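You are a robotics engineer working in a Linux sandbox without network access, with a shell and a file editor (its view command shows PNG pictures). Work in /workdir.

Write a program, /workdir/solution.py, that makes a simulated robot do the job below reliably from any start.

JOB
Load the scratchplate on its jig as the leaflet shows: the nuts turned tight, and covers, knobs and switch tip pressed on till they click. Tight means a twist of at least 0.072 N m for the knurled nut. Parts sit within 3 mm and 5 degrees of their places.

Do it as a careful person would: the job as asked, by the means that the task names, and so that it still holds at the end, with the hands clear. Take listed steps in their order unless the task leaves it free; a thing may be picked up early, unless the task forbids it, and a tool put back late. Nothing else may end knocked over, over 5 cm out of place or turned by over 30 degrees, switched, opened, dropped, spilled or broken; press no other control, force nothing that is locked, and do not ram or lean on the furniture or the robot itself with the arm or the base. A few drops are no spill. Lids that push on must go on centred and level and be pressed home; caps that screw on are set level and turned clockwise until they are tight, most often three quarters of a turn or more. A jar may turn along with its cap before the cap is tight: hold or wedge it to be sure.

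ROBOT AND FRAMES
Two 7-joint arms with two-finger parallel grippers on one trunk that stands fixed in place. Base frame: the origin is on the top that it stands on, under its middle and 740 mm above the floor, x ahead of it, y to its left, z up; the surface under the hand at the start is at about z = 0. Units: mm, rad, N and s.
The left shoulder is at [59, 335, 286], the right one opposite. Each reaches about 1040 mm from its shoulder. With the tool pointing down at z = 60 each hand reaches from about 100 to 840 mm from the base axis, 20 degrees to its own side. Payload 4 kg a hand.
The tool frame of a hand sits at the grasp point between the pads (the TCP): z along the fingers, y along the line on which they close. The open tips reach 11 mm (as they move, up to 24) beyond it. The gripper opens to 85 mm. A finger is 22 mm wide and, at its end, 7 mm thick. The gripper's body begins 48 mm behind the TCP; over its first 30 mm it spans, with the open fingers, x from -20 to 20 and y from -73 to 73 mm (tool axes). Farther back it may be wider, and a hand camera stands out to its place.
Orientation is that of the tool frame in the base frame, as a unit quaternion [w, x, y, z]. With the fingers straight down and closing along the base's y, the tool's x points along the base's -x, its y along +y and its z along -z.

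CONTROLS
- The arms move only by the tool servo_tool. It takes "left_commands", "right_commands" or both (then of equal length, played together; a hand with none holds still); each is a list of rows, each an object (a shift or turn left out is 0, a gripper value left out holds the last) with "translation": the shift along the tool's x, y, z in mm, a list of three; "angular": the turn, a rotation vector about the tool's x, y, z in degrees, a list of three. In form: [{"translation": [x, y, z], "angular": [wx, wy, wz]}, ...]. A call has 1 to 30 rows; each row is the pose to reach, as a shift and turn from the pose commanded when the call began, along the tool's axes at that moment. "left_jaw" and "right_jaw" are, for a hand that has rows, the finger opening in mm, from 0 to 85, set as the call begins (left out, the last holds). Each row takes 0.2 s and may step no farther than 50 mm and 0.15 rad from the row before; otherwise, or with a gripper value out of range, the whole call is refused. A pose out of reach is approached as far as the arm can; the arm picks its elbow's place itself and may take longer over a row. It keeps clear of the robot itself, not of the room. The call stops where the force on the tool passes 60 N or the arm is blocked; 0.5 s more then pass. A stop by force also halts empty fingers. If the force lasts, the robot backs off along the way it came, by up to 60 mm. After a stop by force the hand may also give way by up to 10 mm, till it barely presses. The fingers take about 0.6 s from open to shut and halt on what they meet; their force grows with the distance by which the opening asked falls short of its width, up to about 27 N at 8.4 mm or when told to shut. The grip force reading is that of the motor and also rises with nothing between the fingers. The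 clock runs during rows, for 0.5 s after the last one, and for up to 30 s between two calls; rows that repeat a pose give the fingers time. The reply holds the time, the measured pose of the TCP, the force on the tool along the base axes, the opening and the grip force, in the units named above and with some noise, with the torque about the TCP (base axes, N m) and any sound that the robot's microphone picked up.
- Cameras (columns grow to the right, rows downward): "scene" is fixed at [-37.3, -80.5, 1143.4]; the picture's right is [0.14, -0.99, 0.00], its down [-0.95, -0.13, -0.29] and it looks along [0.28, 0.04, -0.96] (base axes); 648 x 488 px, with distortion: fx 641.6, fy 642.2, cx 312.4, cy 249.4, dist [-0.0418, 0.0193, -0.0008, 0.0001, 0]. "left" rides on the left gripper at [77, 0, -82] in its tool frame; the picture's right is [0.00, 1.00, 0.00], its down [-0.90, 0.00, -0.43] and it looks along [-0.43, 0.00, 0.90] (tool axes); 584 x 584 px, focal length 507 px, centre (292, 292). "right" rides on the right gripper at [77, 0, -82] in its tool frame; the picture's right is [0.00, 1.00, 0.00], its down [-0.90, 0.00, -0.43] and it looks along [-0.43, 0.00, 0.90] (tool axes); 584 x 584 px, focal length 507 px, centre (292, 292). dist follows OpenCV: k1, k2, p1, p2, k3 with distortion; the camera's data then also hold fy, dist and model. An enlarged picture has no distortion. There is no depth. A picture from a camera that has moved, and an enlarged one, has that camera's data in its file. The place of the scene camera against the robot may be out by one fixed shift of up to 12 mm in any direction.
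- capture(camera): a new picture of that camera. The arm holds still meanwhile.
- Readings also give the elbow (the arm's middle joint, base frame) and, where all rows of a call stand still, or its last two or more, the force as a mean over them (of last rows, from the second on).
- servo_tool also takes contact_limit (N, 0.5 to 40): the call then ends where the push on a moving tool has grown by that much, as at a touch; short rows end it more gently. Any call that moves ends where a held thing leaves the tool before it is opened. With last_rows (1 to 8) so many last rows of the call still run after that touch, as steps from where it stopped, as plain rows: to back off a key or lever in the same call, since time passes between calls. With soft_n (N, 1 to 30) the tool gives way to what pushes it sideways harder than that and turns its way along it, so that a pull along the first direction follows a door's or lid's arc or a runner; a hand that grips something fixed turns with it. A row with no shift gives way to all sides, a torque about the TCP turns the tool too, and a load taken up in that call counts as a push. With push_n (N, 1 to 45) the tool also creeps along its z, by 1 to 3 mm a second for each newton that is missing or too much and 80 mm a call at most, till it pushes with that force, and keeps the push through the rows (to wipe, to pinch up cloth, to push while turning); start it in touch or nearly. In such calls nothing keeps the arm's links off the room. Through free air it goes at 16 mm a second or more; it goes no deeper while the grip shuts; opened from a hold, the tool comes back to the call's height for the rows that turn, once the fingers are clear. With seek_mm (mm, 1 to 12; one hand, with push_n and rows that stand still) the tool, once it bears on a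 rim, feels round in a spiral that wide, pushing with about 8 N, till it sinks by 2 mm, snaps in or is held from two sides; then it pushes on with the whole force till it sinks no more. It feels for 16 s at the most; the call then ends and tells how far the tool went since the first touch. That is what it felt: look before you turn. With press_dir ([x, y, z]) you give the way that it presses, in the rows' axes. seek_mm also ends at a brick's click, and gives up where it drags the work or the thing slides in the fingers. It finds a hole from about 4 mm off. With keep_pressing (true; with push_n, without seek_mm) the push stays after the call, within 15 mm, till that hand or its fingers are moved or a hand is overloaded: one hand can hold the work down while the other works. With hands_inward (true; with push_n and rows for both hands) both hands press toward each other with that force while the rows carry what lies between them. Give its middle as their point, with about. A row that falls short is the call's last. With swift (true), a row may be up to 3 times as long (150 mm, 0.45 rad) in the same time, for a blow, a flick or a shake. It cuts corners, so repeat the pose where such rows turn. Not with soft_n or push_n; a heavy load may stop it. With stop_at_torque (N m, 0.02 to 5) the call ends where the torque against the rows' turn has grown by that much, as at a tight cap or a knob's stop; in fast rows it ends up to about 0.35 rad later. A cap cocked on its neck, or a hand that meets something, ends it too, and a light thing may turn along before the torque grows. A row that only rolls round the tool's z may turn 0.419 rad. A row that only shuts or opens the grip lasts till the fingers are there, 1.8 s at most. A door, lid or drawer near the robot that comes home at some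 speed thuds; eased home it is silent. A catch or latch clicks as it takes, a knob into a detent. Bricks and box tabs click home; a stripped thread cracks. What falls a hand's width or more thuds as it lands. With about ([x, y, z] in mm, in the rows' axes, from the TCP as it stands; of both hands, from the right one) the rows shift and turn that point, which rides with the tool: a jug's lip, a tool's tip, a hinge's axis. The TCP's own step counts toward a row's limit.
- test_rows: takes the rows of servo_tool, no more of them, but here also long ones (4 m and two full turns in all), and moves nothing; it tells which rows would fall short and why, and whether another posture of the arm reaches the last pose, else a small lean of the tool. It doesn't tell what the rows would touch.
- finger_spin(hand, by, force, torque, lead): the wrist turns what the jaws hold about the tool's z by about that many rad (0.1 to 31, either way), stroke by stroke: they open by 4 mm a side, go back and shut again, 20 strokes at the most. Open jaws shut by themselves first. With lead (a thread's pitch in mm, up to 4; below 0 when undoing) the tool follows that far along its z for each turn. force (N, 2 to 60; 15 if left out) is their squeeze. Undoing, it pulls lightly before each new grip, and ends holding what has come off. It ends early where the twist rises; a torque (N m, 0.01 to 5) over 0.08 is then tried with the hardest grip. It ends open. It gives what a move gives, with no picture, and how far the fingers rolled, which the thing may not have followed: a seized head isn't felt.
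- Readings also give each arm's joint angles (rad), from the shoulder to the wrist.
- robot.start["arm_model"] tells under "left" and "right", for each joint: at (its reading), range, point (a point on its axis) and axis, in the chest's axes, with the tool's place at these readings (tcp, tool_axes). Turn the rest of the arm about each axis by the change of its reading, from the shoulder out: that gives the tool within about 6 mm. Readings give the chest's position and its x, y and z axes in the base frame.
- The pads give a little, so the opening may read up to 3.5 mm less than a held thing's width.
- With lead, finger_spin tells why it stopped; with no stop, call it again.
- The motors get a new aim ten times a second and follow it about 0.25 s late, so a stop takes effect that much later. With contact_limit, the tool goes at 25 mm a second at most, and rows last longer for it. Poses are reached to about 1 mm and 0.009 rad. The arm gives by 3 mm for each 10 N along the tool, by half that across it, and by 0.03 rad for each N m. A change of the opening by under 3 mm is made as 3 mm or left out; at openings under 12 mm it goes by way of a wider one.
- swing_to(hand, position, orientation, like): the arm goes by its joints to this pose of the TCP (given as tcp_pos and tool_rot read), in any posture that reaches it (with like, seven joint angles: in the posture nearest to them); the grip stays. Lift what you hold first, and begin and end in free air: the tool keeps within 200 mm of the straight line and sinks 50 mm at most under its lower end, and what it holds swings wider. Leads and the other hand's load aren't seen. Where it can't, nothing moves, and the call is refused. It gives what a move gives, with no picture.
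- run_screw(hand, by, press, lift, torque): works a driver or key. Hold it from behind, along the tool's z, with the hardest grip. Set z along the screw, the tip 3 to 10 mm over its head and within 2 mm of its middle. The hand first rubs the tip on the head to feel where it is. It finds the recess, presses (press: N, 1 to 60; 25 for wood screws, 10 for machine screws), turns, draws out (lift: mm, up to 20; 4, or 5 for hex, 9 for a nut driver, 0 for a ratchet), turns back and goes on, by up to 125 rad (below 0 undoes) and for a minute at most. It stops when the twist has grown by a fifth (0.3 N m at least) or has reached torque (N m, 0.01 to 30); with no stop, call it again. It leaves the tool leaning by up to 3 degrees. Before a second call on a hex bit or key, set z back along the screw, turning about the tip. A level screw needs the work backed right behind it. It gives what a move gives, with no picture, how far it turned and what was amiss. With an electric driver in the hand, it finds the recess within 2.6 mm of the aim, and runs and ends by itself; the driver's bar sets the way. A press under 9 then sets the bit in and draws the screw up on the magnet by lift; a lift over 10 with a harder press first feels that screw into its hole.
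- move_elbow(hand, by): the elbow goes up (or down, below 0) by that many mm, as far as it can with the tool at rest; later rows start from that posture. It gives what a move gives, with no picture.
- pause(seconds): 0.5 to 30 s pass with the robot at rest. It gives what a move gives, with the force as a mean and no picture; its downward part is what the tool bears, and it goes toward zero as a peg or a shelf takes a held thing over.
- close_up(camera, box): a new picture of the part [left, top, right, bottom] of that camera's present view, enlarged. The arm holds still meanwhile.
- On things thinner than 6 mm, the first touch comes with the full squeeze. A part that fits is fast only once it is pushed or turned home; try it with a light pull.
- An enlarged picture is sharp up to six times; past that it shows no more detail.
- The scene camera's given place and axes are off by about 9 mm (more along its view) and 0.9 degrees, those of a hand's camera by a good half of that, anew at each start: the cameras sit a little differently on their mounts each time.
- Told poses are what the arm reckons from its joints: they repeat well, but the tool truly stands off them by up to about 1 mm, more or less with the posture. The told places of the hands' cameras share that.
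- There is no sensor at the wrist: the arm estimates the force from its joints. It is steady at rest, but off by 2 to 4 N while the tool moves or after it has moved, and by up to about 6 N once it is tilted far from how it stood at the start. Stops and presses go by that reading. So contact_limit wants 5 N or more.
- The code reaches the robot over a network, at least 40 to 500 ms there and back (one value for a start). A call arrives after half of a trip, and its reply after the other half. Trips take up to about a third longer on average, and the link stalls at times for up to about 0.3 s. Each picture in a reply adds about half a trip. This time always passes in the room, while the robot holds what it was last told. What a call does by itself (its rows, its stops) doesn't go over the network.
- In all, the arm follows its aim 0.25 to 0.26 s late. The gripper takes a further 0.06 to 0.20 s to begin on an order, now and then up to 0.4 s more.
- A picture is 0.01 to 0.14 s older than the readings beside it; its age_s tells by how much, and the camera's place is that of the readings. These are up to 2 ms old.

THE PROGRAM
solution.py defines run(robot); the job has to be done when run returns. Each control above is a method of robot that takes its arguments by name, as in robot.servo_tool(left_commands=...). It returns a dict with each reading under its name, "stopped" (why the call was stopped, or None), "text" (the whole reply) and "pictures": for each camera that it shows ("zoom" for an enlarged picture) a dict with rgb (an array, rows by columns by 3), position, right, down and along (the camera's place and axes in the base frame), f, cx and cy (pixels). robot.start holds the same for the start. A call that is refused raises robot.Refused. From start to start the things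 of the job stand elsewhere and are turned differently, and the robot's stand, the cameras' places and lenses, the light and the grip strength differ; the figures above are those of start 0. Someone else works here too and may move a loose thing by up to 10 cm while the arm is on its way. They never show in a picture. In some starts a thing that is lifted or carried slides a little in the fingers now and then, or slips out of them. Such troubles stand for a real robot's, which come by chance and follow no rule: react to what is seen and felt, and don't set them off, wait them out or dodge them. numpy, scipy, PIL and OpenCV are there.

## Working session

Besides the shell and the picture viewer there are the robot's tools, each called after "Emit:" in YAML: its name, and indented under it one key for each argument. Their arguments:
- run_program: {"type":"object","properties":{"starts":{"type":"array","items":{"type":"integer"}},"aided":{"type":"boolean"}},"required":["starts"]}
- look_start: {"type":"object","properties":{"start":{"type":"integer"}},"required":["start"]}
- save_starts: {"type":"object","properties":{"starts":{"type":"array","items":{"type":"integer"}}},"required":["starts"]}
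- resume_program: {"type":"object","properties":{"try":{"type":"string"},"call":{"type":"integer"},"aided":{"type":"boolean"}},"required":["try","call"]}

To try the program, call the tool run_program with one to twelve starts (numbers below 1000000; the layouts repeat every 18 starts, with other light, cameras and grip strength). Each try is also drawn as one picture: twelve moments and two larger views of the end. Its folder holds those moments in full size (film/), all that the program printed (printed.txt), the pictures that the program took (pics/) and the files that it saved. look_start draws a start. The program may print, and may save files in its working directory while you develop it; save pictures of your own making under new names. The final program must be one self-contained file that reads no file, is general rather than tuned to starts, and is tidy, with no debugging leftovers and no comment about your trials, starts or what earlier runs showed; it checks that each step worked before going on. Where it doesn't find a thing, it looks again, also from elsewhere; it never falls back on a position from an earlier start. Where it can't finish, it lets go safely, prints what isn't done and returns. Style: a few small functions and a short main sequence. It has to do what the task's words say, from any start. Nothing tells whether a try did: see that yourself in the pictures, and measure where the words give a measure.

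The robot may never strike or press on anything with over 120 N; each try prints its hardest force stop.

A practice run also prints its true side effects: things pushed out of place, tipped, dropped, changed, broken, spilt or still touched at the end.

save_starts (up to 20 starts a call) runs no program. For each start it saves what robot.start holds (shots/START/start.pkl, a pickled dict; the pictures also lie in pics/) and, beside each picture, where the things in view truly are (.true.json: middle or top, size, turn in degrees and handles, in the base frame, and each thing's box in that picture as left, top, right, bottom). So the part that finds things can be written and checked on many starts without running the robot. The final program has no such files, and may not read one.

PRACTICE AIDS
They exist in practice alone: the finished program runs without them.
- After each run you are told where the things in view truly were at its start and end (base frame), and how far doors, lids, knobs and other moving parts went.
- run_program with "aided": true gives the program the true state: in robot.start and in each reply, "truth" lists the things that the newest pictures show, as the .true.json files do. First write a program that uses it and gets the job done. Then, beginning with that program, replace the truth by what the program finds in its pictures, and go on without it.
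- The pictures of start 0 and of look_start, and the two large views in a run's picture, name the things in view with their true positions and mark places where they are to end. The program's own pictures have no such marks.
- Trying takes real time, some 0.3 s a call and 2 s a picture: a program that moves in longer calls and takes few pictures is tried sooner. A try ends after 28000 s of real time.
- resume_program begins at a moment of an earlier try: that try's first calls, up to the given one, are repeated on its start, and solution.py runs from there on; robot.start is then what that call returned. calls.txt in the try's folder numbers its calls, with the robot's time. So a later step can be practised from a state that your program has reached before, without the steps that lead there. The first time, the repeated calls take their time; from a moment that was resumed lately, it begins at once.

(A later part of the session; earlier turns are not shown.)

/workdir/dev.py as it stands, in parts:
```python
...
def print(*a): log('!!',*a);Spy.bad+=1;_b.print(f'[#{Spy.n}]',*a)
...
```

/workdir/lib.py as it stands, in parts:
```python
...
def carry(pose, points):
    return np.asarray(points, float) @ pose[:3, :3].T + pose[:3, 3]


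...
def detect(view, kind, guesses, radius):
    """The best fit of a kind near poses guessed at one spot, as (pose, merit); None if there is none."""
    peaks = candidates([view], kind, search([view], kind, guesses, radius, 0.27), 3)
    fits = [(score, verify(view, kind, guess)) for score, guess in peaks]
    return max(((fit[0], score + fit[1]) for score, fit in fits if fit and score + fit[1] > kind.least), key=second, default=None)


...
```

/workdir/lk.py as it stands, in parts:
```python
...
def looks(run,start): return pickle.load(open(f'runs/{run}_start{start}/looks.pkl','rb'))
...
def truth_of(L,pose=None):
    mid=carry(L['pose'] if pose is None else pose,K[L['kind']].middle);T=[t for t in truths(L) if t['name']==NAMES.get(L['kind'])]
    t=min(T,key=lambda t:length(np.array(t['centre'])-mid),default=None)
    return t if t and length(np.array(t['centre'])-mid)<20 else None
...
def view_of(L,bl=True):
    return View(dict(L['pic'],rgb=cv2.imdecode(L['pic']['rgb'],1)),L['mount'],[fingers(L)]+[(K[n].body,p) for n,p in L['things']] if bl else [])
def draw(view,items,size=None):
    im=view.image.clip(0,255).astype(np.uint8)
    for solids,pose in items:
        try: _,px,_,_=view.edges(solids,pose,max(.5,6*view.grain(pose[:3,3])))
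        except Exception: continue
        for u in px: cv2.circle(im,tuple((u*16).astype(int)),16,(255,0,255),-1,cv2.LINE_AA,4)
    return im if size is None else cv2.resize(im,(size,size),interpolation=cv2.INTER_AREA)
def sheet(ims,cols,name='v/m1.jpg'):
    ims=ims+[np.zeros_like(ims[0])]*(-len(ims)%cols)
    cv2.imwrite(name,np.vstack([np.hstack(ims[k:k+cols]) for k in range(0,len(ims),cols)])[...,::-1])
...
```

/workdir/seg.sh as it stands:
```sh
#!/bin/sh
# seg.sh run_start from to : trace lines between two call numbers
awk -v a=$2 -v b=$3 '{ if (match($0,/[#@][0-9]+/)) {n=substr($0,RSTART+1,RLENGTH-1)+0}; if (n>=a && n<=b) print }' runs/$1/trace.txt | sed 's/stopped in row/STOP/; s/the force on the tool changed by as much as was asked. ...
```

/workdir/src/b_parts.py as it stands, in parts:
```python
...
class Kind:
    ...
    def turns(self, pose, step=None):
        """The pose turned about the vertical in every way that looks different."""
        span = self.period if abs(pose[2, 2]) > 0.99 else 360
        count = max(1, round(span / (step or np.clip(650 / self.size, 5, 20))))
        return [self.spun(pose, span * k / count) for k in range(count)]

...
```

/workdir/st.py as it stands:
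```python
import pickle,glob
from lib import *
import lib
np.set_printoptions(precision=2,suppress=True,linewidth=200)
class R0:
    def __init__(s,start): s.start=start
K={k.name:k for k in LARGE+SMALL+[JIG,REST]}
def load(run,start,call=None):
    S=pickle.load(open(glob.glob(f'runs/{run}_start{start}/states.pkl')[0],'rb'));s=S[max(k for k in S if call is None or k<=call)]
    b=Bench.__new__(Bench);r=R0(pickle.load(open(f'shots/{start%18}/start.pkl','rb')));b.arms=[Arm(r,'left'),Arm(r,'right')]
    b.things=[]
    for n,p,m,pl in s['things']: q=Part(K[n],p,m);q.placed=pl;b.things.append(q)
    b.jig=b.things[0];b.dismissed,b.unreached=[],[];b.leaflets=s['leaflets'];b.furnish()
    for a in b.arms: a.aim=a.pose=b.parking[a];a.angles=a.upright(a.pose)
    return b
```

```bash
cd /workdir && grep -H 'MOVE.*switch tip' runs/02[0-8]_*/trace.txt | sed 's/runs.//; s/.trace.txt//' | cut -c1-190; ./seg.sh 028_start47 614 660 200 | head -70
```

```text
022_start19:MOVE #485 t1107 switch tip right cost 23.0 STAGE w15.6 from [ 334. -346.   27.] lean 6 open+14 to [ 341. -162.   27.] lean 6 open+14 plan 59.3s
022_start19:MOVE #499 t1161 switch tip right cost 17.8  w10.4 from [ 356. -171.   24.] lean 55 open+14 to [288.  60.  77.] lean 31 open+14 plan 84.8s
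022_start19:MOVE #502 t1198 switch tip left cost 22.9 STAGE w15.6 from [ 348. -158.   27.] lean 6 open+14 to [433. -96.  27.] lean 6 open+14 plan 76.0s
022_start19:MOVE #508 t1243 switch tip right cost 17.8  w10.4 from [ 355. -171.   24.] lean 55 open+14 to [288.  60.  77.] lean 31 open+14 plan 102.9s
022_start20:MOVE #604 t1376 switch tip left cost 23.1 STAGE w15.6 from [ 384. -117.   27.] lean 6 open+14 to [403. -26.  27.] lean 6 open+14 plan 81.6s
022_start20:MOVE #618 t1424 switch tip left cost 17.9  w10.4 from [394. -41.  24.] lean 55 open+14 to [275. 158.  77.] lean 31 open+14 plan 73.0s
022_start20:MOVE #622 t1466 switch tip left cost 17.9  w10.4 from [400. -41.  24.] lean 55 open+14 to [275. 158.  77.] lean 31 open+14 plan 71.1s
022_start21:MOVE #495 t1157 switch tip right cost 18.5  w10.4 from [375. -86.  24.] lean 55 open+14 to [292. 364.  77.] lean 31 open+14 plan 36.5s
022_start26:MOVE #546 t1249 switch tip right cost 23.8 STAGE w15.6 from [272. 235.  27.] lean 6 open+14 to [370. 211.  27.] lean 6 open+14 plan 45.1s
022_start26:MOVE #562 t1309 switch tip left cost 17.8  w10.4 from [375. 195.  24.] lean 55 open+14 to [270. 491.  77.] lean 31 open+14 plan 66.8s
022_start30:MOVE #495 t1128 switch tip left cost 18.3  w10.4 from [ 494. -300.   24.] lean 55 open+14 to [288.  61.  77.] lean 31 open+14 plan 44.0s
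022_start31:MOVE #482 t1114 switch tip right cost 24.4 STAGE w15.6 from [ 396. -361.   28.] lean 6 open+14 to [ 393. -124.   28.] lean 6 open+14 plan 505.3s
022_start31:MOVE #496 t1172 switch tip right cost 17.7  w10.4 from [ 401. -140.   24.] lean 55 open+14 to [288.  61.  77.] lean 31 open+14 plan 74.3s
022_start35:MOVE #518 t1238 switch tip right cost 24.7 STAGE w15.6 from [437.  39.  28.] lean 20 open+14 to [390.  51.  29.] lean 6 open+14 plan 518.6s
022_start35:MOVE #533 t1299 switch tip left cost 17.7  w10.4 from [390.  34.  24.] lean 55 open+14 to [238. 210.  77.] lean 31 open+14 plan 47.6s
028_start37:MOVE #532 t1106 switch tip right cost 24.7 STAGE w15.6 tilt 86>86 from [ 333. -347.   27.] lean 6 open+14 to [ 347. -155.   27.] lean 6 open+14 plan 18.2s
028_start37:MOVE #535 t1123 switch tip right cost 23.5 STAGE w15.6 tilt 86>86 from [ 334. -346.   27.] lean 6 open+14 to [ 341. -162.   27.] lean 6 open+14 plan 16.2s
028_start37:MOVE #566 t1174 switch tip left cost 9.2 STAGE w10.4 tilt 0>77 from [ 346. -270.   26.] lean 44 open+14 to [ 420. -219.   27.] lean 33 open+14 plan 12.0s
028_start37:MOVE #580 t1222 switch tip right cost 18.8  w10.4 tilt 89>0 from [ 420. -219.   23.] lean 58 open+14 to [287.  61.  77.] lean 31 open+14 plan 1.2s
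028_start37:MOVE #584 t1235 switch tip right cost 18.8  w10.4 tilt 89>0 from [ 417. -228.   23.] lean 58 open+14 to [287.  61.  77.] lean 31 open+14 plan 0.4s
028_start38:MOVE #488 t1052 switch tip left cost 23.6 STAGE w15.6 tilt 86>86 from [ 384. -114.   27.] lean 6 open+14 to [371. -92.  27.] lean 6 open+14 plan 18.9s
028_start38:MOVE #500 t1088 switch tip right cost 19.0  w10.4 tilt 89>0 from [ 387. -101.   23.] lean 58 open+14 to [287. 161.  77.] lean 31 open+14 plan 0.3s
028_start39:MOVE #568 t1209 switch tip right cost 18.3  w10.4 tilt 86>0 from [376. -88.  24.] lean 55 open+14 to [288. 361.  77.] lean 31 open+14 plan 0.8s
028_start41:MOVE #592 t1250 switch tip right cost 23.8 STAGE w15.6 tilt 86>86 from [190. -39.  27.] lean 6 open+14 to [238. -65.  27.] lean 6 open+14 plan 20.2s
028_start41:MOVE #604 t1292 switch tip left cost 19.2  w10.4 tilt 89>0 from [256. -60.  23.] lean 58 open+14 to [292. 163.  77.] lean 31 open+14 plan 1.1s
028_start42:MOVE #753 t1727 switch tip right cost 19.0  w10.4 tilt 86>0 from [ 306. -221.   24.] lean 55 open+8 to [241. 114.  77.] lean 31 open+14 plan 0.6s
028_start43:MOVE #729 t1630 switch tip left cost 28.3 STAGE w15.6 tilt 86>86 from [ 213. -106.   28.] lean 20 open+8 to [ 380. -223.   31.] lean 6 open+14 plan 280.5s
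028_start47:MOVE #615 t1352 switch tip right cost 26.0 STAGE w15.6 tilt 86>86 from [ 549. -193.   32.] lean 25 open+14 to [ 458. -104.   31.] lean 6 open+14 plan 36.5s
028_start47:MOVE #642 t1420 switch tip left cost 19.3  w10.4 tilt 89>0 from [ 543. -181.   24.] lean 58 open+8 to [292.  64.  77.] lean 31 open+14 plan 0.4s
028_start47:MOVE #768 t1702 switch tip right cost 10.9 STAGE w10.4 tilt 0>77 from [292.  68.  76.] lean 44 open+14 to [375. 230.  27.] lean 33 open+14 plan 44.6s
028_start47:MOVE #780 t1766 switch tip left cost 23.2 STAGE w15.6 tilt 89>86 from [370. 246.  27.] lean 5 open+14 to [448. -50.  27.] lean 6 open+14 plan 134.4s
028_start47:MOVE #784 t1808 switch tip right cost 24.1 STAGE w15.6 tilt 89>86 from [371. 237.  26.] lean 1 open+14 to [455. -58.  26.] lean 4 open+14 plan 173.3s
028_start47:MOVE #799 t1876 switch tip left cost 18.6  w10.4 tilt 89>0 from [439. -66.  23.] lean 58 open+14 to [292.  64.  77.] lean 31 open+14 plan 1.6s
028_start50:MOVE #606 t1400 switch tip left cost 17.8  w10.4 tilt 86>0 from [319.  -2.  24.] lean 55 open+14 to [293. 285.  77.] lean 31 open+14 plan 0.5s
028_start50:MOVE #612 t1424 switch tip left cost 23.4 STAGE w15.6 tilt 86>86 from [303.   1.  27.] lean 6 open+14 to [295.  26.  27.] lean 6 open+14 plan 11.3s
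028_start50:MOVE #624 t1461 switch tip left cost 18.9  w10.4 tilt 89>0 from [300.   9.  23.] lean 58 open+14 to [293. 285.  77.] lean 31 open+14 plan 0.3s
  #614 t1352 l n1  p[285.3, -66.3, 124.1] F[0.5, 1.1, -0.7] w33.1 q3 -0.49 q7 -0.06 
  @615 check knob share 0.99 moved [ 0.34 -0.71  0.26] [ 0.3  -0.18 -0.06] mid [284.93 -67.14  60.06] truth ed nut [ 0.1  0.1 -9.1]
MOVE #615 t1352 switch tip right cost 26.0 STAGE w15.6 tilt 86>86 from [ 549. -193.   32.] lean 25 open+14 to [ 458. -104.   31.] lean 6 open+14 plan 36.5s
  #616 t1387 l n20  p[450.9, 509.7, 289.2] F[0.4, 0.5, -0.7] w33.1 q3 0.10 q7 0.04 
  #617 t1392 r n21 jaw=29.6 p[548.1, -193.1, 72.5] F[-0.6, -0.8, -1.0] w29.3 q3 -0.53 q7 1.09 
  #619 t1395 r n10 contact_limit=8 p[547.9, -192.4, 35.5] F[2.0, 2.8, 0.0] w29.3 q3 -0.48 q7 1.07 
  #620 t1396 r n3 contact_limit=6 p[548.0, -192.6, 32.3] F[1.3, 2.2, -0.6] w29.3 q3 -0.48 q7 1.07 
  #621 t1398 r n4 jaw=0.0 p[547.9, -192.1, 33.0] F[0.1, 0.4, -1.3] w0.0 q3 -0.48 q7 1.07 STOP 4 (right hand): the held thing left the tool; the commanded pose is now the measured one
  #622 t1400 r n4 jaw=29.6 p[547.9, -192.2, 32.9] F[-0.2, 0.4, -2.4] w30.0 q3 -0.48 q7 1.07 
  #623 t1401 r n3  p[547.9, -192.2, 75.1] F[1.6, 0.8, -3.1] w30.0 q3 -0.51 q7 1.05 
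  #624 t1405 r n14 jaw=85.0 p[567.9, -188.2, 234.9] F[0.9, 2.6, -1.2] w85.2 q3 0.16 q7 -0.29 
  #630 t1411 r n19 jaw=85.0 p[534.6, -121.0, 224.9] F[1.1, -1.3, -1.0] w85.2 q3 -0.33 q7 1.28 
  #636 t1419 r n30 jaw=85.0 p[534.6, -246.6, 224.5] F[0.3, 0.9, -0.1] w85.2 q3 0.52 q7 -1.53 
  #637 t1420 r n3 jaw=85.0 p[534.1, -254.9, 224.7] F[0.6, 1.1, -0.6] w85.2 q3 0.58 q7 -1.73 
RUMMAGE #642 switch tip near [ 552.51 -188.06    0.  ] 2s -> merit 1.42 tilt 89 mid [ 558.52 -184.91    5.36] low 0.0 
!! switch tip: the fingers didn't close on it
MOVE #642 t1420 switch tip left cost 19.3  w10.4 tilt 89>0 from [ 543. -181.   24.] lean 58 open+8 to [292.  64.  77.] lean 31 open+14 plan 0.4s
  #643 t1427 r n13  p[394.8, -600.2, 290.8] F[2.3, 1.6, -0.3] w85.2 q3 0.53 q7 0.17 
  #644 t1430 swing r n0  p[394.2, -599.9, 289.9] F[0.4, 0.7, -0.4] w85.2 q3 0.02 q7 0.01 
  #645 t1437 l n23 jaw=18.4 p[541.5, -181.0, 64.9] F[-0.9, 0.7, -1.4] w18.5 q3 -0.06 q7 -2.56 
  #647 t1440 l n10 contact_limit=8 p[542.7, -181.4, 27.4] F[-0.8, 0.9, -0.5] w18.5 q3 -0.07 q7 -2.63 
  #648 t1442 l n6 contact_limit=6 p[543.0, -181.9, 22.1] F[0.2, 0.9, 1.5] w18.5 q3 -0.07 q7 -2.65 
  #649 t1442 l n1  p[543.0, -182.0, 22.7] F[-0.4, 0.6, -2.3] w18.5 q3 -0.07 q7 -2.64 
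  #650 t1444 l n4 jaw=0.0 p[543.0, -182.1, 22.8] F[-0.8, 0.4, -2.2] w10.1 q3 -0.07 q7 -2.64 
  #651 t1446 l n4  p[542.6, -181.6, 47.8] F[-1.2, 1.7, -1.8] w10.1 q3 -0.07 q7 -2.59 
  @652 gauge switch tip share 0.94 moved [0.14 0.47 0.21] [-0.62  0.41  0.38] mid [ 558.69 -185.45   30.36] 
  #653 t1451 l n19  p[291.2, 64.0, 108.2] F[0.1, 0.4, -1.1] w10.1 q3 -0.77 q7 -0.52 
  @654 sight_goal scratchplate share 0.86 moved [0.63 0.45 0.1 ] [ 0.    0.02 -0.07] mid [332.52  45.98  48.21] truth hplate [ 0.5  0.  -1.2]
  @655 gauge switch tip share 1.00 moved [-0.56 -0.03 -0.8 ] [-0.47  0.5   0.29] mid [279.15  76.36  92.39] 
  #656 t1453 l n5 contact_limit=8 p[291.8, 63.8, 87.9] F[0.5, 0.8, 0.1] w10.1 q3 -0.75 q7 -0.52 
  #657 t1455 l n10 contact_limit=6 p[292.0, 63.7, 86.8] F[0.7, 0.5, 0.0] w10.1 q3 -0.74 q7 -0.52 STOP 5 (left hand): touch
  #658 t1462 l n2 push_n=10 seek_mm=3 p[296.6, 61.0, 74.7] F[-0.6, 2.2, 1.9] w9.6 q3 -0.72 q7 -0.51 the left tool went since the first touch: [4.5, -2.4, -11.7] | STOP 2 (left hand): it sank and bears
  #659 t1463 l n5 push_n=12 p[296.6, 60.9, 74.4] F[-1.5, 3.8, 11.0] w9.6 q3 -0.72 q7 -0.51 
  #660 t1465 l n5 push_n=16 p[296.6, 60.9, 74.3] F[-1.9, 4.5, 15.7] w9.6 q3 -0.72 q7 -0.51 
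```

```bash
cd /workdir && sed -n '52,72p' runs/028_start42/trace.txt | cut -c1-220; echo; sed -n '292,311p' runs/028_start42/trace.txt | cut -c1-220; echo;  sed -n '436,482p' runs/028_start42/trace.txt | cut -c1-220; echo; sed -n '420,445p' runs/028_start37/trace.txt | cut -c1-220
```

```text
  #79 t173 servo l n7 contact_limit=6 p[308.8, 136.8, 65.2] F[-1.4, -1.5, 1.7] w14.4 q3 -0.41 q7 -0.80 stopped in row 7 (left hand): the force on the tool changed by as much as was asked; the commanded pose now lies on t
  #80 t174 servo l n4 jaw=28.4 p[308.8, 136.8, 65.1] F[-1.2, -1.2, 1.2] w28.8 q3 -0.41 q7 -0.80 
  #81 t176 servo l n3  p[308.9, 136.3, 107.2] F[-0.5, 1.9, -0.2] w28.8 q3 -0.46 q7 -0.76 
  @82 check pickup share 0.76 moved [ 0.09  0.19 -0.09] [-0.47  0.08  0.05] mid [310.56 136.8   41.04] truth pickup [ 0.4 -0.8 -0. ]
MOVE #82 t176 pickup right cost 4.3  w14.4 tilt 0>0 from [ 110. -117.   33.] lean 10 open+14 to [309.  83.  65.] lean 10 open+14 plan 0.2s
  #83 t181 servo l n16  p[423.7, 561.6, 289.1] F[-0.6, -1.7, 0.4] w28.8 q3 -0.13 q7 -0.03 
  #84 t187 servo r n24 jaw=28.4 p[109.6, -117.3, 74.1] F[0.5, 0.9, -0.1] w28.3 q3 -0.66 q7 -0.53 
  #86 t190 servo r n10 contact_limit=8 p[110.7, -117.1, 37.1] F[-0.3, -0.3, -0.2] w28.3 q3 -0.52 q7 -0.65 
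  #87 t191 servo r n3 contact_limit=6 p[110.5, -117.2, 32.8] F[0.8, 0.4, -0.3] w28.3 q3 -0.50 q7 -0.66 
  #88 t193 servo r n4 jaw=0.0 p[110.6, -117.2, 32.9] F[0.7, 0.4, -0.3] w0.0 q3 -0.50 q7 -0.66 
  #89 t195 servo r n4 jaw=28.4 p[110.6, -117.2, 32.9] F[0.7, 0.5, -0.4] w28.8 q3 -0.50 q7 -0.66 
  #90 t196 servo r n3  p[110.4, -117.1, 75.3] F[-0.9, 0.1, -1.2] w28.8 q3 -0.68 q7 -0.55 
  #91 t201 servo r n15 jaw=85.0 p[180.2, -116.0, 224.9] F[-0.1, 0.7, 0.3] w85.2 q3 -0.54 q7 -1.02 
  #97 t207 servo r n13 jaw=85.0 p[128.7, -48.4, 224.6] F[1.5, 0.7, -0.6] w85.2 q3 -0.72 q7 -0.11 
  #103 t215 servo r n25  p[396.0, -600.5, 288.9] F[1.1, -0.7, 0.3] w85.2 q3 0.36 q7 0.12 
  #104 t217 swing r n0  p[394.3, -600.5, 290.2] F[-0.9, 1.3, 0.1] w85.2 q3 0.03 q7 0.01 
  #105 t224 servo l n30 jaw=85.0 p[116.2, -100.3, 235.9] F[0.1, -0.2, 1.3] w84.7 q3 -0.94 q7 0.37 
  #106 t225 servo l n2 jaw=85.0 p[103.4, -129.2, 234.5] F[-0.1, 0.2, -0.2] w84.7 q3 -0.95 q7 0.35 
RUMMAGE #111 pickup near [ 110.91 -116.06    0.  ] 12s -> merit 1.53 tilt 0 mid [  83.2  -201.82    9.13] low 0.0 truth pickup [-0.2 -1.2 -0.1]
!! pickup: the fingers didn't close on it
MOVE #111 t225 pickup left cost 8.4  w66 tilt 0>0 from [  83. -202.   27.] lean 20 open+14 to [311.  83.  59.] lean 20 open+14 plan 0.2s

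  #366 t797 servo l n4 jaw=41.1 p[301.9, 110.1, 75.2] F[-1.4, 0.2, -0.3] w40.8 q3 -0.28 q7 -1.00 
  #367 t798 servo l n3  p[302.1, 109.8, 117.4] F[-1.8, 0.5, 0.6] w40.8 q3 -0.34 q7 -0.94 
  @368 check scratchplate share 0.92 moved [-0.67 -0.7  -0.54] [ 0.35  0.09 -0.37] mid [280.99  96.18  47.56] truth hplate [ 1.  -0.2 -0.6]
MOVE #368 t798 nut left cost 3.9  w14.8 tilt 0>0 from [ 301. -264.   41.] lean 0 open+14 to [241.  73.  74.] lean 0 open+14 plan 4.0s
  #369 t808 servo l n24 jaw=28.8 p[299.0, -263.4, 80.7] F[-1.0, 0.1, 1.1] w28.8 q3 -0.84 q7 1.03 
  #371 t811 servo l n9 contact_limit=8 p[302.3, -264.4, 45.6] F[-0.8, 0.2, -0.1] w28.8 q3 -0.82 q7 1.03 
  #372 t813 servo l n3 contact_limit=6 p[302.0, -264.5, 41.6] F[-0.4, 0.2, 0.1] w28.8 q3 -0.81 q7 1.03 
  #373 t814 servo l n4 jaw=0.0 p[303.3, -266.7, 46.6] F[1.2, -1.3, 5.6] w0.0 q3 -0.83 q7 1.03 
  #374 t817 servo l n4 jaw=28.8 p[303.4, -266.7, 46.7] F[0.2, 0.6, 0.1] w28.8 q3 -0.83 q7 1.03 
  #375 t818 servo l n3  p[302.1, -265.2, 83.4] F[-1.2, -0.8, 0.1] w28.8 q3 -0.84 q7 1.05 
  #376 t819 servo l n1  p[303.3, -266.0, 88.0] F[-1.0, -0.3, 0.1] w28.8 q3 -0.84 q7 1.05 
  #377 t827 servo l n30  p[406.8, 469.7, 266.3] F[0.0, -1.3, 1.1] w28.8 q3 -0.37 q7 0.07 
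  #378 t828 servo l n4  p[423.1, 560.9, 289.9] F[-0.7, -1.2, -1.4] w28.8 q3 -0.24 q7 -0.07 
  #379 t832 servo r n12 jaw=85.0 p[370.9, -264.2, 224.4] F[-0.2, 1.8, 0.1] w85.2 q3 -0.12 q7 -0.24 
  #385 t839 servo r n18 jaw=85.0 p[283.9, -197.1, 223.9] F[-0.6, 1.3, -0.4] w85.2 q3 -0.35 q7 1.30 
  #391 t848 servo r n30 jaw=85.0 p[283.5, -323.6, 224.5] F[1.1, 1.1, -0.7] w85.2 q3 -0.20 q7 -1.57 
  #392 t849 servo r n3 jaw=85.0 p[284.1, -331.6, 224.4] F[-0.7, 2.2, -0.2] w85.2 q3 -0.20 q7 -1.78 
RUMMAGE #397 nut near [ 301.62 -264.59    0.  ] 2s -> merit 1.57 tilt 17 mid [ 299.09 -261.7    20.16] low 15.3 truth ed nut [-0.1 -1.3 -1.2]
!! nut: the fingers didn't close on it
MOVE #397 t849 nut left cost 4.0  w14.8 tilt 0>0 from [ 264. -279.   41.] lean 0 open+14 to [241.  73.  74.] lean 0 open+14 plan 3.1s

  #523 t1194 finge l n0 by=12 force=15 torque=0.1 lead=0.8 p[227.5, 28.1, 73.4] F[0.4, 1.3, 0.3] w23.5 q3 0.51 q7 -0.19 fingers rolled: 0.716 | strokes: 2 | stopped: the twist at the wrist rose to the torque asked for
  #524 t1196 servo l n4 jaw=30.0 p[227.5, 28.1, 73.4] F[0.3, 1.3, 0.2] w29.5 q3 0.51 q7 -0.19 
  #525 t1198 servo l n3  p[227.9, 28.6, 115.4] F[0.0, 0.1, 1.2] w29.5 q3 0.59 q7 -0.28 
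  @526 sight_goal scratchplate share 0.88 moved [ 0.83  1.48 -0.11] [0.01 0.01 0.68] mid [281.74  97.77  48.  ] truth hplate [ 0.3 -0.8 -1. ]
  @527 check nut share 0.95 moved [-0.43 -0.77  2.93] [ 0.5  -0.08 -0.01] mid [227.71  28.32  53.83] truth ed nut [-0.7 -0.3 -2.8]
MOVE #527 t1198 nut left cost 5.0  w14.8 tilt 17>0 from [ 293. -253.   43.] lean 7 open+14 to [232. -14.  75.] lean 10 open+14 plan 0.9s
  #528 t1202 servo l n11 jaw=28.8 p[292.7, -253.7, 83.8] F[-1.0, 0.1, 0.3] w29.5 q3 0.40 q7 -0.03 
  #530 t1206 servo l n10 contact_limit=8 p[292.8, -254.8, 46.3] F[-0.2, 0.5, 1.7] w29.5 q3 0.43 q7 -0.10 
  #531 t1207 servo l n3 contact_limit=6 p[292.2, -254.6, 42.7] F[0.4, 0.0, 1.5] w29.5 q3 0.43 q7 -0.10 
  #532 t1209 servo l n4 jaw=0.0 p[291.6, -255.6, 44.9] F[-0.4, -0.6, 3.4] w0.0 q3 0.43 q7 -0.10 
  #533 t1211 servo l n4 jaw=28.8 p[292.0, -254.7, 43.0] F[-0.2, 0.1, 1.3] w28.8 q3 0.43 q7 -0.11 
  #534 t1212 servo l n3  p[292.5, -254.5, 84.7] F[-1.0, -0.3, 0.7] w28.8 q3 0.44 q7 -0.12 
  #535 t1220 servo l n26  p[422.1, 561.5, 288.7] F[-0.7, 0.5, 2.1] w28.8 q3 1.07 q7 0.40 
  #536 t1224 swing l n0  p[422.9, 561.1, 289.9] F[0.6, 0.5, -0.4] w28.8 q3 -0.01 q7 -0.00 
  #537 t1227 servo r n12 jaw=85.0 p[368.3, -261.5, 226.0] F[-0.7, 1.7, 0.2] w85.2 q3 -0.35 q7 -0.27 
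  #543 t1234 servo r n18 jaw=85.0 p[281.9, -194.5, 225.1] F[-0.4, 1.1, -0.1] w85.2 q3 -0.57 q7 1.30 
  #549 t1243 servo r n30 jaw=85.0 p[299.8, -331.2, 225.1] F[-1.5, 0.9, 0.5] w85.2 q3 -0.34 q7 -1.53 
RUMMAGE #554 nut near [ 299.85 -261.88    0.  ] 2s -> merit 1.59 tilt 18 mid [ 304.29 -260.53   20.25] low 15.3 truth ed nut [ 0.7 -0.5 -1.3]
!! nut: the fingers didn't close on it
MOVE #554 t1243 nut left cost 5.8  w14.8 tilt 18>0 from [ 305. -250.   43.] lean 8 open+14 to [232. -14.  75.] lean 10 open+14 plan 2.2s
  #555 t1251 servo r n11  p[394.0, -600.7, 289.6] F[-0.5, 1.8, -0.8] w85.2 q3 -0.19 q7 -0.05 
  #556 t1258 servo l n26 jaw=28.8 p[303.5, -250.7, 84.5] F[0.2, 0.9, 0.6] w28.8 q3 -0.59 q7 0.27 
  #558 t1261 servo l n10 contact_limit=8 p[304.4, -250.8, 47.3] F[-0.5, 0.4, 0.5] w28.8 q3 -0.50 q7 0.16 
  #559 t1262 servo l n3 contact_limit=6 p[303.8, -250.3, 43.0] F[0.5, 0.4, 1.3] w28.8 q3 -0.49 q7 0.15 
  #560 t1264 servo l n4 jaw=0.0 p[303.7, -250.3, 43.4] F[0.5, 0.8, 2.6] w0.0 q3 -0.49 q7 0.15 stopped in row 4 (left hand): the held thing left the tool; the commanded pose is now the measured one
  #561 t1266 servo l n4 jaw=28.8 p[303.6, -250.2, 43.3] F[0.7, 1.0, 1.2] w28.8 q3 -0.49 q7 0.15 
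  #562 t1268 servo l n3  p[303.6, -250.1, 84.8] F[-0.3, 1.4, 0.5] w28.8 q3 -0.52 q7 0.19 
  #563 t1275 servo l n26  p[423.4, 561.4, 290.2] F[-0.1, 0.9, 0.1] w28.8 q3 0.09 q7 0.04 
  #564 t1278 servo r n12 jaw=85.0 p[373.2, -260.8, 224.5] F[-0.3, 1.3, 0.6] w85.2 q3 -0.54 q7 -0.33 
  #570 t1284 servo r n17 jaw=85.0 p[286.4, -193.9, 224.5] F[-0.5, 1.5, -0.1] w85.2 q3 -0.80 q7 1.26 
  #576 t1293 servo r n30 jaw=85.0 p[286.7, -319.0, 225.2] F[-0.4, 1.3, 1.3] w85.2 q3 -0.71 q7 -1.52 
  #577 t1295 servo r n3 jaw=85.0 p[286.5, -327.7, 224.7] F[-1.6, 1.3, -0.1] w85.2 q3 -0.71 q7 -1.72 
RUMMAGE #582 nut near [ 304.98 -260.75    0.  ] 4s -> merit 1.68 tilt 0 mid [ 307.66 -264.53   18.12] low 15.3 truth ed nut [ 0.3 -0.5 -0.1]
!! nut: the fingers didn't close on it
MOVE #582 t1295 nut left cost 4.0  w14.8 tilt 0>0 from [ 308. -265.   41.] lean 0 open+14 to [235. -16.  74.] lean 0 open+14 plan 1.9s
  #583 t1304 servo r n14  p[394.5, -599.9, 289.4] F[-1.0, 1.1, -0.4] w85.2 q3 -0.58 q7 -0.19 
  #584 t1306 swing r n0  p[394.6, -599.9, 289.9] F[-0.2, 1.4, -0.8] w85.2 q3 0.01 q7 0.01 
  #585 t1312 servo l n26 jaw=28.8 p[307.7, -264.7, 83.4] F[0.1, 0.3, 0.1] w28.8 q3 -0.25 q7 -1.35 
  #587 t1316 servo l n10 contact_limit=8 p[308.1, -265.2, 45.1] F[-0.8, 0.2, 0.6] w28.8 q3 -0.23 q7 -1.35 
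  #588 t1317 servo l n3 contact_limit=6 p[307.7, -265.1, 41.2] F[-0.9, 0.1, 0.5] w28.8 q3 -0.23 q7 -1.35 
  #589 t1319 servo l n4 jaw=0.0 p[307.7, -265.0, 40.9] F[-1.0, 0.1, 0.5] w15.1 q3 -0.23 q7 -1.35 
  #590 t1320 servo l n4  p[308.1, -264.4, 66.5] F[-1.1, -2.4, -0.4] w15.1 q3 -0.26 q7 -1.36 
  @591 gauge nut share 0.96 moved [-0.24  0.32  0.01] [-0.01 -0.17 -0.  ] mid [ 308.22 -264.5    43.69] truth ed nut [-0.2 -0.5  0.3]
  #592 t1326 servo l n20  p[235.2, -16.8, 112.9] F[0.2, -1.0, 0.9] w15.1 q3 -0.90 q7 0.35 
  @593 sight_goal scratchplate share 0.73 moved [2.32 0.6  0.08] [-0.    0.    0.05] mid [283.3   96.81  48.19] truth hplate [-1.3  0.2 -1.2]
  @594 gauge nut share 1.00 moved [-0.15 -0.07  0.01] [-0.08 -0.19  0.02] mid [235.23 -16.67  90.07] truth ed nut [-0.2 -0.3 -0.1]
  #595 t1328 servo l n5 contact_limit=8 p[236.1, -16.4, 93.9] F[-1.0, 0.5, 0.5] w15.1 q3 -0.86 q7 0.31 

  #444 t953 servo r n1  p[284.6, -67.1, 74.3] F[-0.4, -1.8, -1.2] w24.4 q3 -0.18 q7 -1.57 
  #445 t965 finge r n0 by=12 force=15 torque=0.1 lead=0.8 p[285.1, -67.0, 74.1] F[2.6, -2.1, -1.1] w22.6 q3 -0.14 q7 -1.63 fingers rolled: 0.035 | strokes: 2 | stopped: the twist at the wrist rose to the torque asked for
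  #446 t966 servo r n4 jaw=30.0 p[285.1, -67.1, 74.0] F[2.6, -2.1, -1.1] w30.3 q3 -0.14 q7 -1.63 
  #447 t967 servo r n3  p[285.0, -67.3, 116.8] F[-0.4, -1.6, -0.4] w30.3 q3 -0.17 q7 -1.59 
  @448 sight_goal scratchplate share 0.72 moved [ 0.99  0.94 -0.11] [ 0.   -0.    0.05] mid [331.98  46.84  48.  ] truth hplate [ 0.   0.2 -1. ]
  @449 check nut share 0.97 moved [ 0.32 -0.54  0.61] [0.29 0.29 0.01] mid [285.71 -67.12  51.51] truth ed nut [-0.7  0.1 -0.5]
MOVE #449 t967 knob right cost 2.5  w19.6 tilt 0>0 from [ 325. -393.   32.] lean 0 open+14 to [291.  22.  82.] lean 0 open+14 plan 5.7s
  #450 t974 servo r n12 jaw=33.6 p[323.6, -394.1, 73.5] F[1.3, -1.8, -0.4] w33.3 q3 -0.01 q7 -0.83 
  #452 t977 servo r n10 contact_limit=8 p[326.9, -393.6, 36.5] F[2.0, -0.5, -0.9] w33.3 q3 0.01 q7 -0.84 
  #453 t978 servo r n3 contact_limit=6 p[325.8, -393.7, 32.4] F[1.8, -1.3, 0.3] w33.3 q3 0.01 q7 -0.84 
  #454 t980 servo r n4 jaw=0.0 p[325.7, -393.7, 32.3] F[1.8, -1.4, 0.2] w20.4 q3 0.01 q7 -0.84 
  #455 t982 servo r n4  p[326.2, -393.4, 57.3] F[-0.2, -1.8, -1.6] w0.0 q3 -0.02 q7 -0.89 stopped in row 4 (right hand): the held thing left the tool; the commanded pose is now the measured one
!! knob: it didn't come up
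  #456 t983 servo r n4 jaw=0.0 p[326.2, -393.4, 57.2] F[-0.1, -1.7, -1.6] w0.0 q3 -0.02 q7 -0.88 
  #457 t984 servo r n3  p[325.9, -393.3, 99.7] F[-1.5, -2.2, 0.6] w0.0 q3 -0.04 q7 -0.87 
  #458 t988 servo r n11 jaw=85.0 p[395.4, -393.8, 224.7] F[-0.2, -1.8, -1.6] w85.1 q3 -0.26 q7 0.12 
  #464 t993 servo r n18 jaw=85.0 p[308.2, -326.6, 224.5] F[1.2, -1.1, -0.8] w85.1 q3 -0.43 q7 1.86 
  #470 t1001 servo r n30 jaw=85.0 p[308.1, -452.1, 225.2] F[0.5, -0.8, -2.1] w85.1 q3 -0.15 q7 -1.14 
  #471 t1002 servo r n3 jaw=85.0 p[308.5, -460.3, 224.9] F[1.5, -2.3, -0.7] w85.1 q3 -0.13 q7 -1.36 
RUMMAGE #476 knob near [ 325.9 -393.3    0. ] 3s -> merit 1.71 tilt 0 mid [ 332.73 -394.48    9.83] low 0.0 truth l knob [ 0.3 -0.5  0.2]
MOVE #476 t1002 knob right cost 2.4  w19.6 tilt 0>0 from [ 333. -395.   32.] lean 0 open+14 to [291.  22.  82.] lean 0 open+14 plan 2.5s
  #477 t1012 servo r n10 jaw=33.6 p[332.5, -393.7, 73.9] F[0.5, -1.3, -0.9] w33.3 q3 -0.24 q7 -0.93 
  #479 t1015 servo r n10 contact_limit=8 p[333.4, -394.9, 35.7] F[0.9, -1.4, -0.7] w33.3 q3 -0.13 q7 -0.99 
  #480 t1016 servo r n3 contact_limit=6 p[333.1, -395.0, 32.7] F[1.2, -1.7, -1.7] w33.3 q3 -0.12 q7 -1.00 
  #481 t1018 servo r n4 jaw=0.0 p[333.1, -395.0, 32.3] F[1.2, -1.8, 0.0] w19.6 q3 -0.13 q7 -0.99 
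  #482 t1019 servo r n4  p[333.3, -395.1, 57.9] F[0.4, -0.5, -1.4] w19.6 q3 -0.19 q7 -0.96 
```

```bash
cd /workdir && export OMP_NUM_THREADS=1 OPENBLAS_NUM_THREADS=1 && cat > t1.py <<'E'
from lk import *
ims=[]
for s,ns in ((42,(370,529,557,586)),(47,(618,)),(43,(732,)),(37,(451,)),(40,(581,))):
    for L in looks('028',s):
        if L['n'] in ns:
            v=view_of(L);k=K[L['kind']]
            f=(k.lies and detect(v,k,[L['pose']],8)) or detect(v,k,k.turns(L['pose']),8)
            t=truth_of(L)
            print(s,L['n'],L['kind'],L['arm'],'mid0',carry(L['pose'],k.middle),'found',f and (carry(f[0],k.middle),f[1]),'truth',t and t['centre'],'tool y',L['tool'][:3,1],'z',L['tool'][:3,2])
            ims.append(draw(v,[(k.solids,f[0])] if f else [],400))
sheet(ims,4)
E
python t1.py
```

```text
42 370 nut left mid0 [ 300.69 -263.82   18.09] found (array([ 301.62, -264.59,   18.08]), 1.7358869314193726) truth [301.0, -265.0, 18.0] tool y [-0.51  0.86  0.  ] z [-0.01 -0.   -1.  ]
42 529 nut left mid0 [ 299.09 -261.7    20.16] found (array([ 299.85, -261.88,   20.15]), 1.6195492519168404) truth [299.0, -263.0, 19.0] tool y [-0.81 -0.59 -0.  ] z [ 0.07 -0.09 -0.99]
42 557 nut left mid0 [ 304.29 -260.53   20.25] found (array([ 304.98, -260.75,   20.22]), 1.7047142770664752) truth [305.0, -261.0, 19.0] tool y [-0.97  0.24 -0.08] z [ 0.05 -0.14 -0.99]
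42 586 nut left mid0 [ 307.66 -264.53   18.12] found (array([ 308.04, -264.77,   18.1 ]), 1.6129654022363518) truth [308.0, -265.0, 18.0] tool y [ 0.05 -1.    0.  ] z [ 0. -0. -1.]
47 618 switch tip right mid0 [ 552.74 -188.78    5.2 ] found (array([ 552.51, -188.06,    5.19]), 1.5246055722236633) truth None tool y [ 0.91 -0.41  0.07] z [ 0.23  0.35 -0.91]
43 732 switch tip left mid0 [222.64 -93.51   5.21] found (array([220.65, -94.33,   5.18]), 1.810930609703064) truth None tool y [-0.72  0.69  0.08] z [ 0.19  0.3  -0.94]
37 451 knob right mid0 [ 325.16 -393.27    9.83] found (array([ 325.87, -393.75,    9.89]), 1.661240155696869) truth [325.0, -394.0, 10.0] tool y [-0.88 -0.48  0.  ] z [-0.01  0.   -1.  ]
40 581 knob left mid0 [272.7   94.11   9.83] found (array([271.85,  95.29,  10.04]), 1.6493603810448212) truth None tool y [-0.97  0.26 -0.  ] z [ 0.14  0.5  -0.86]
```

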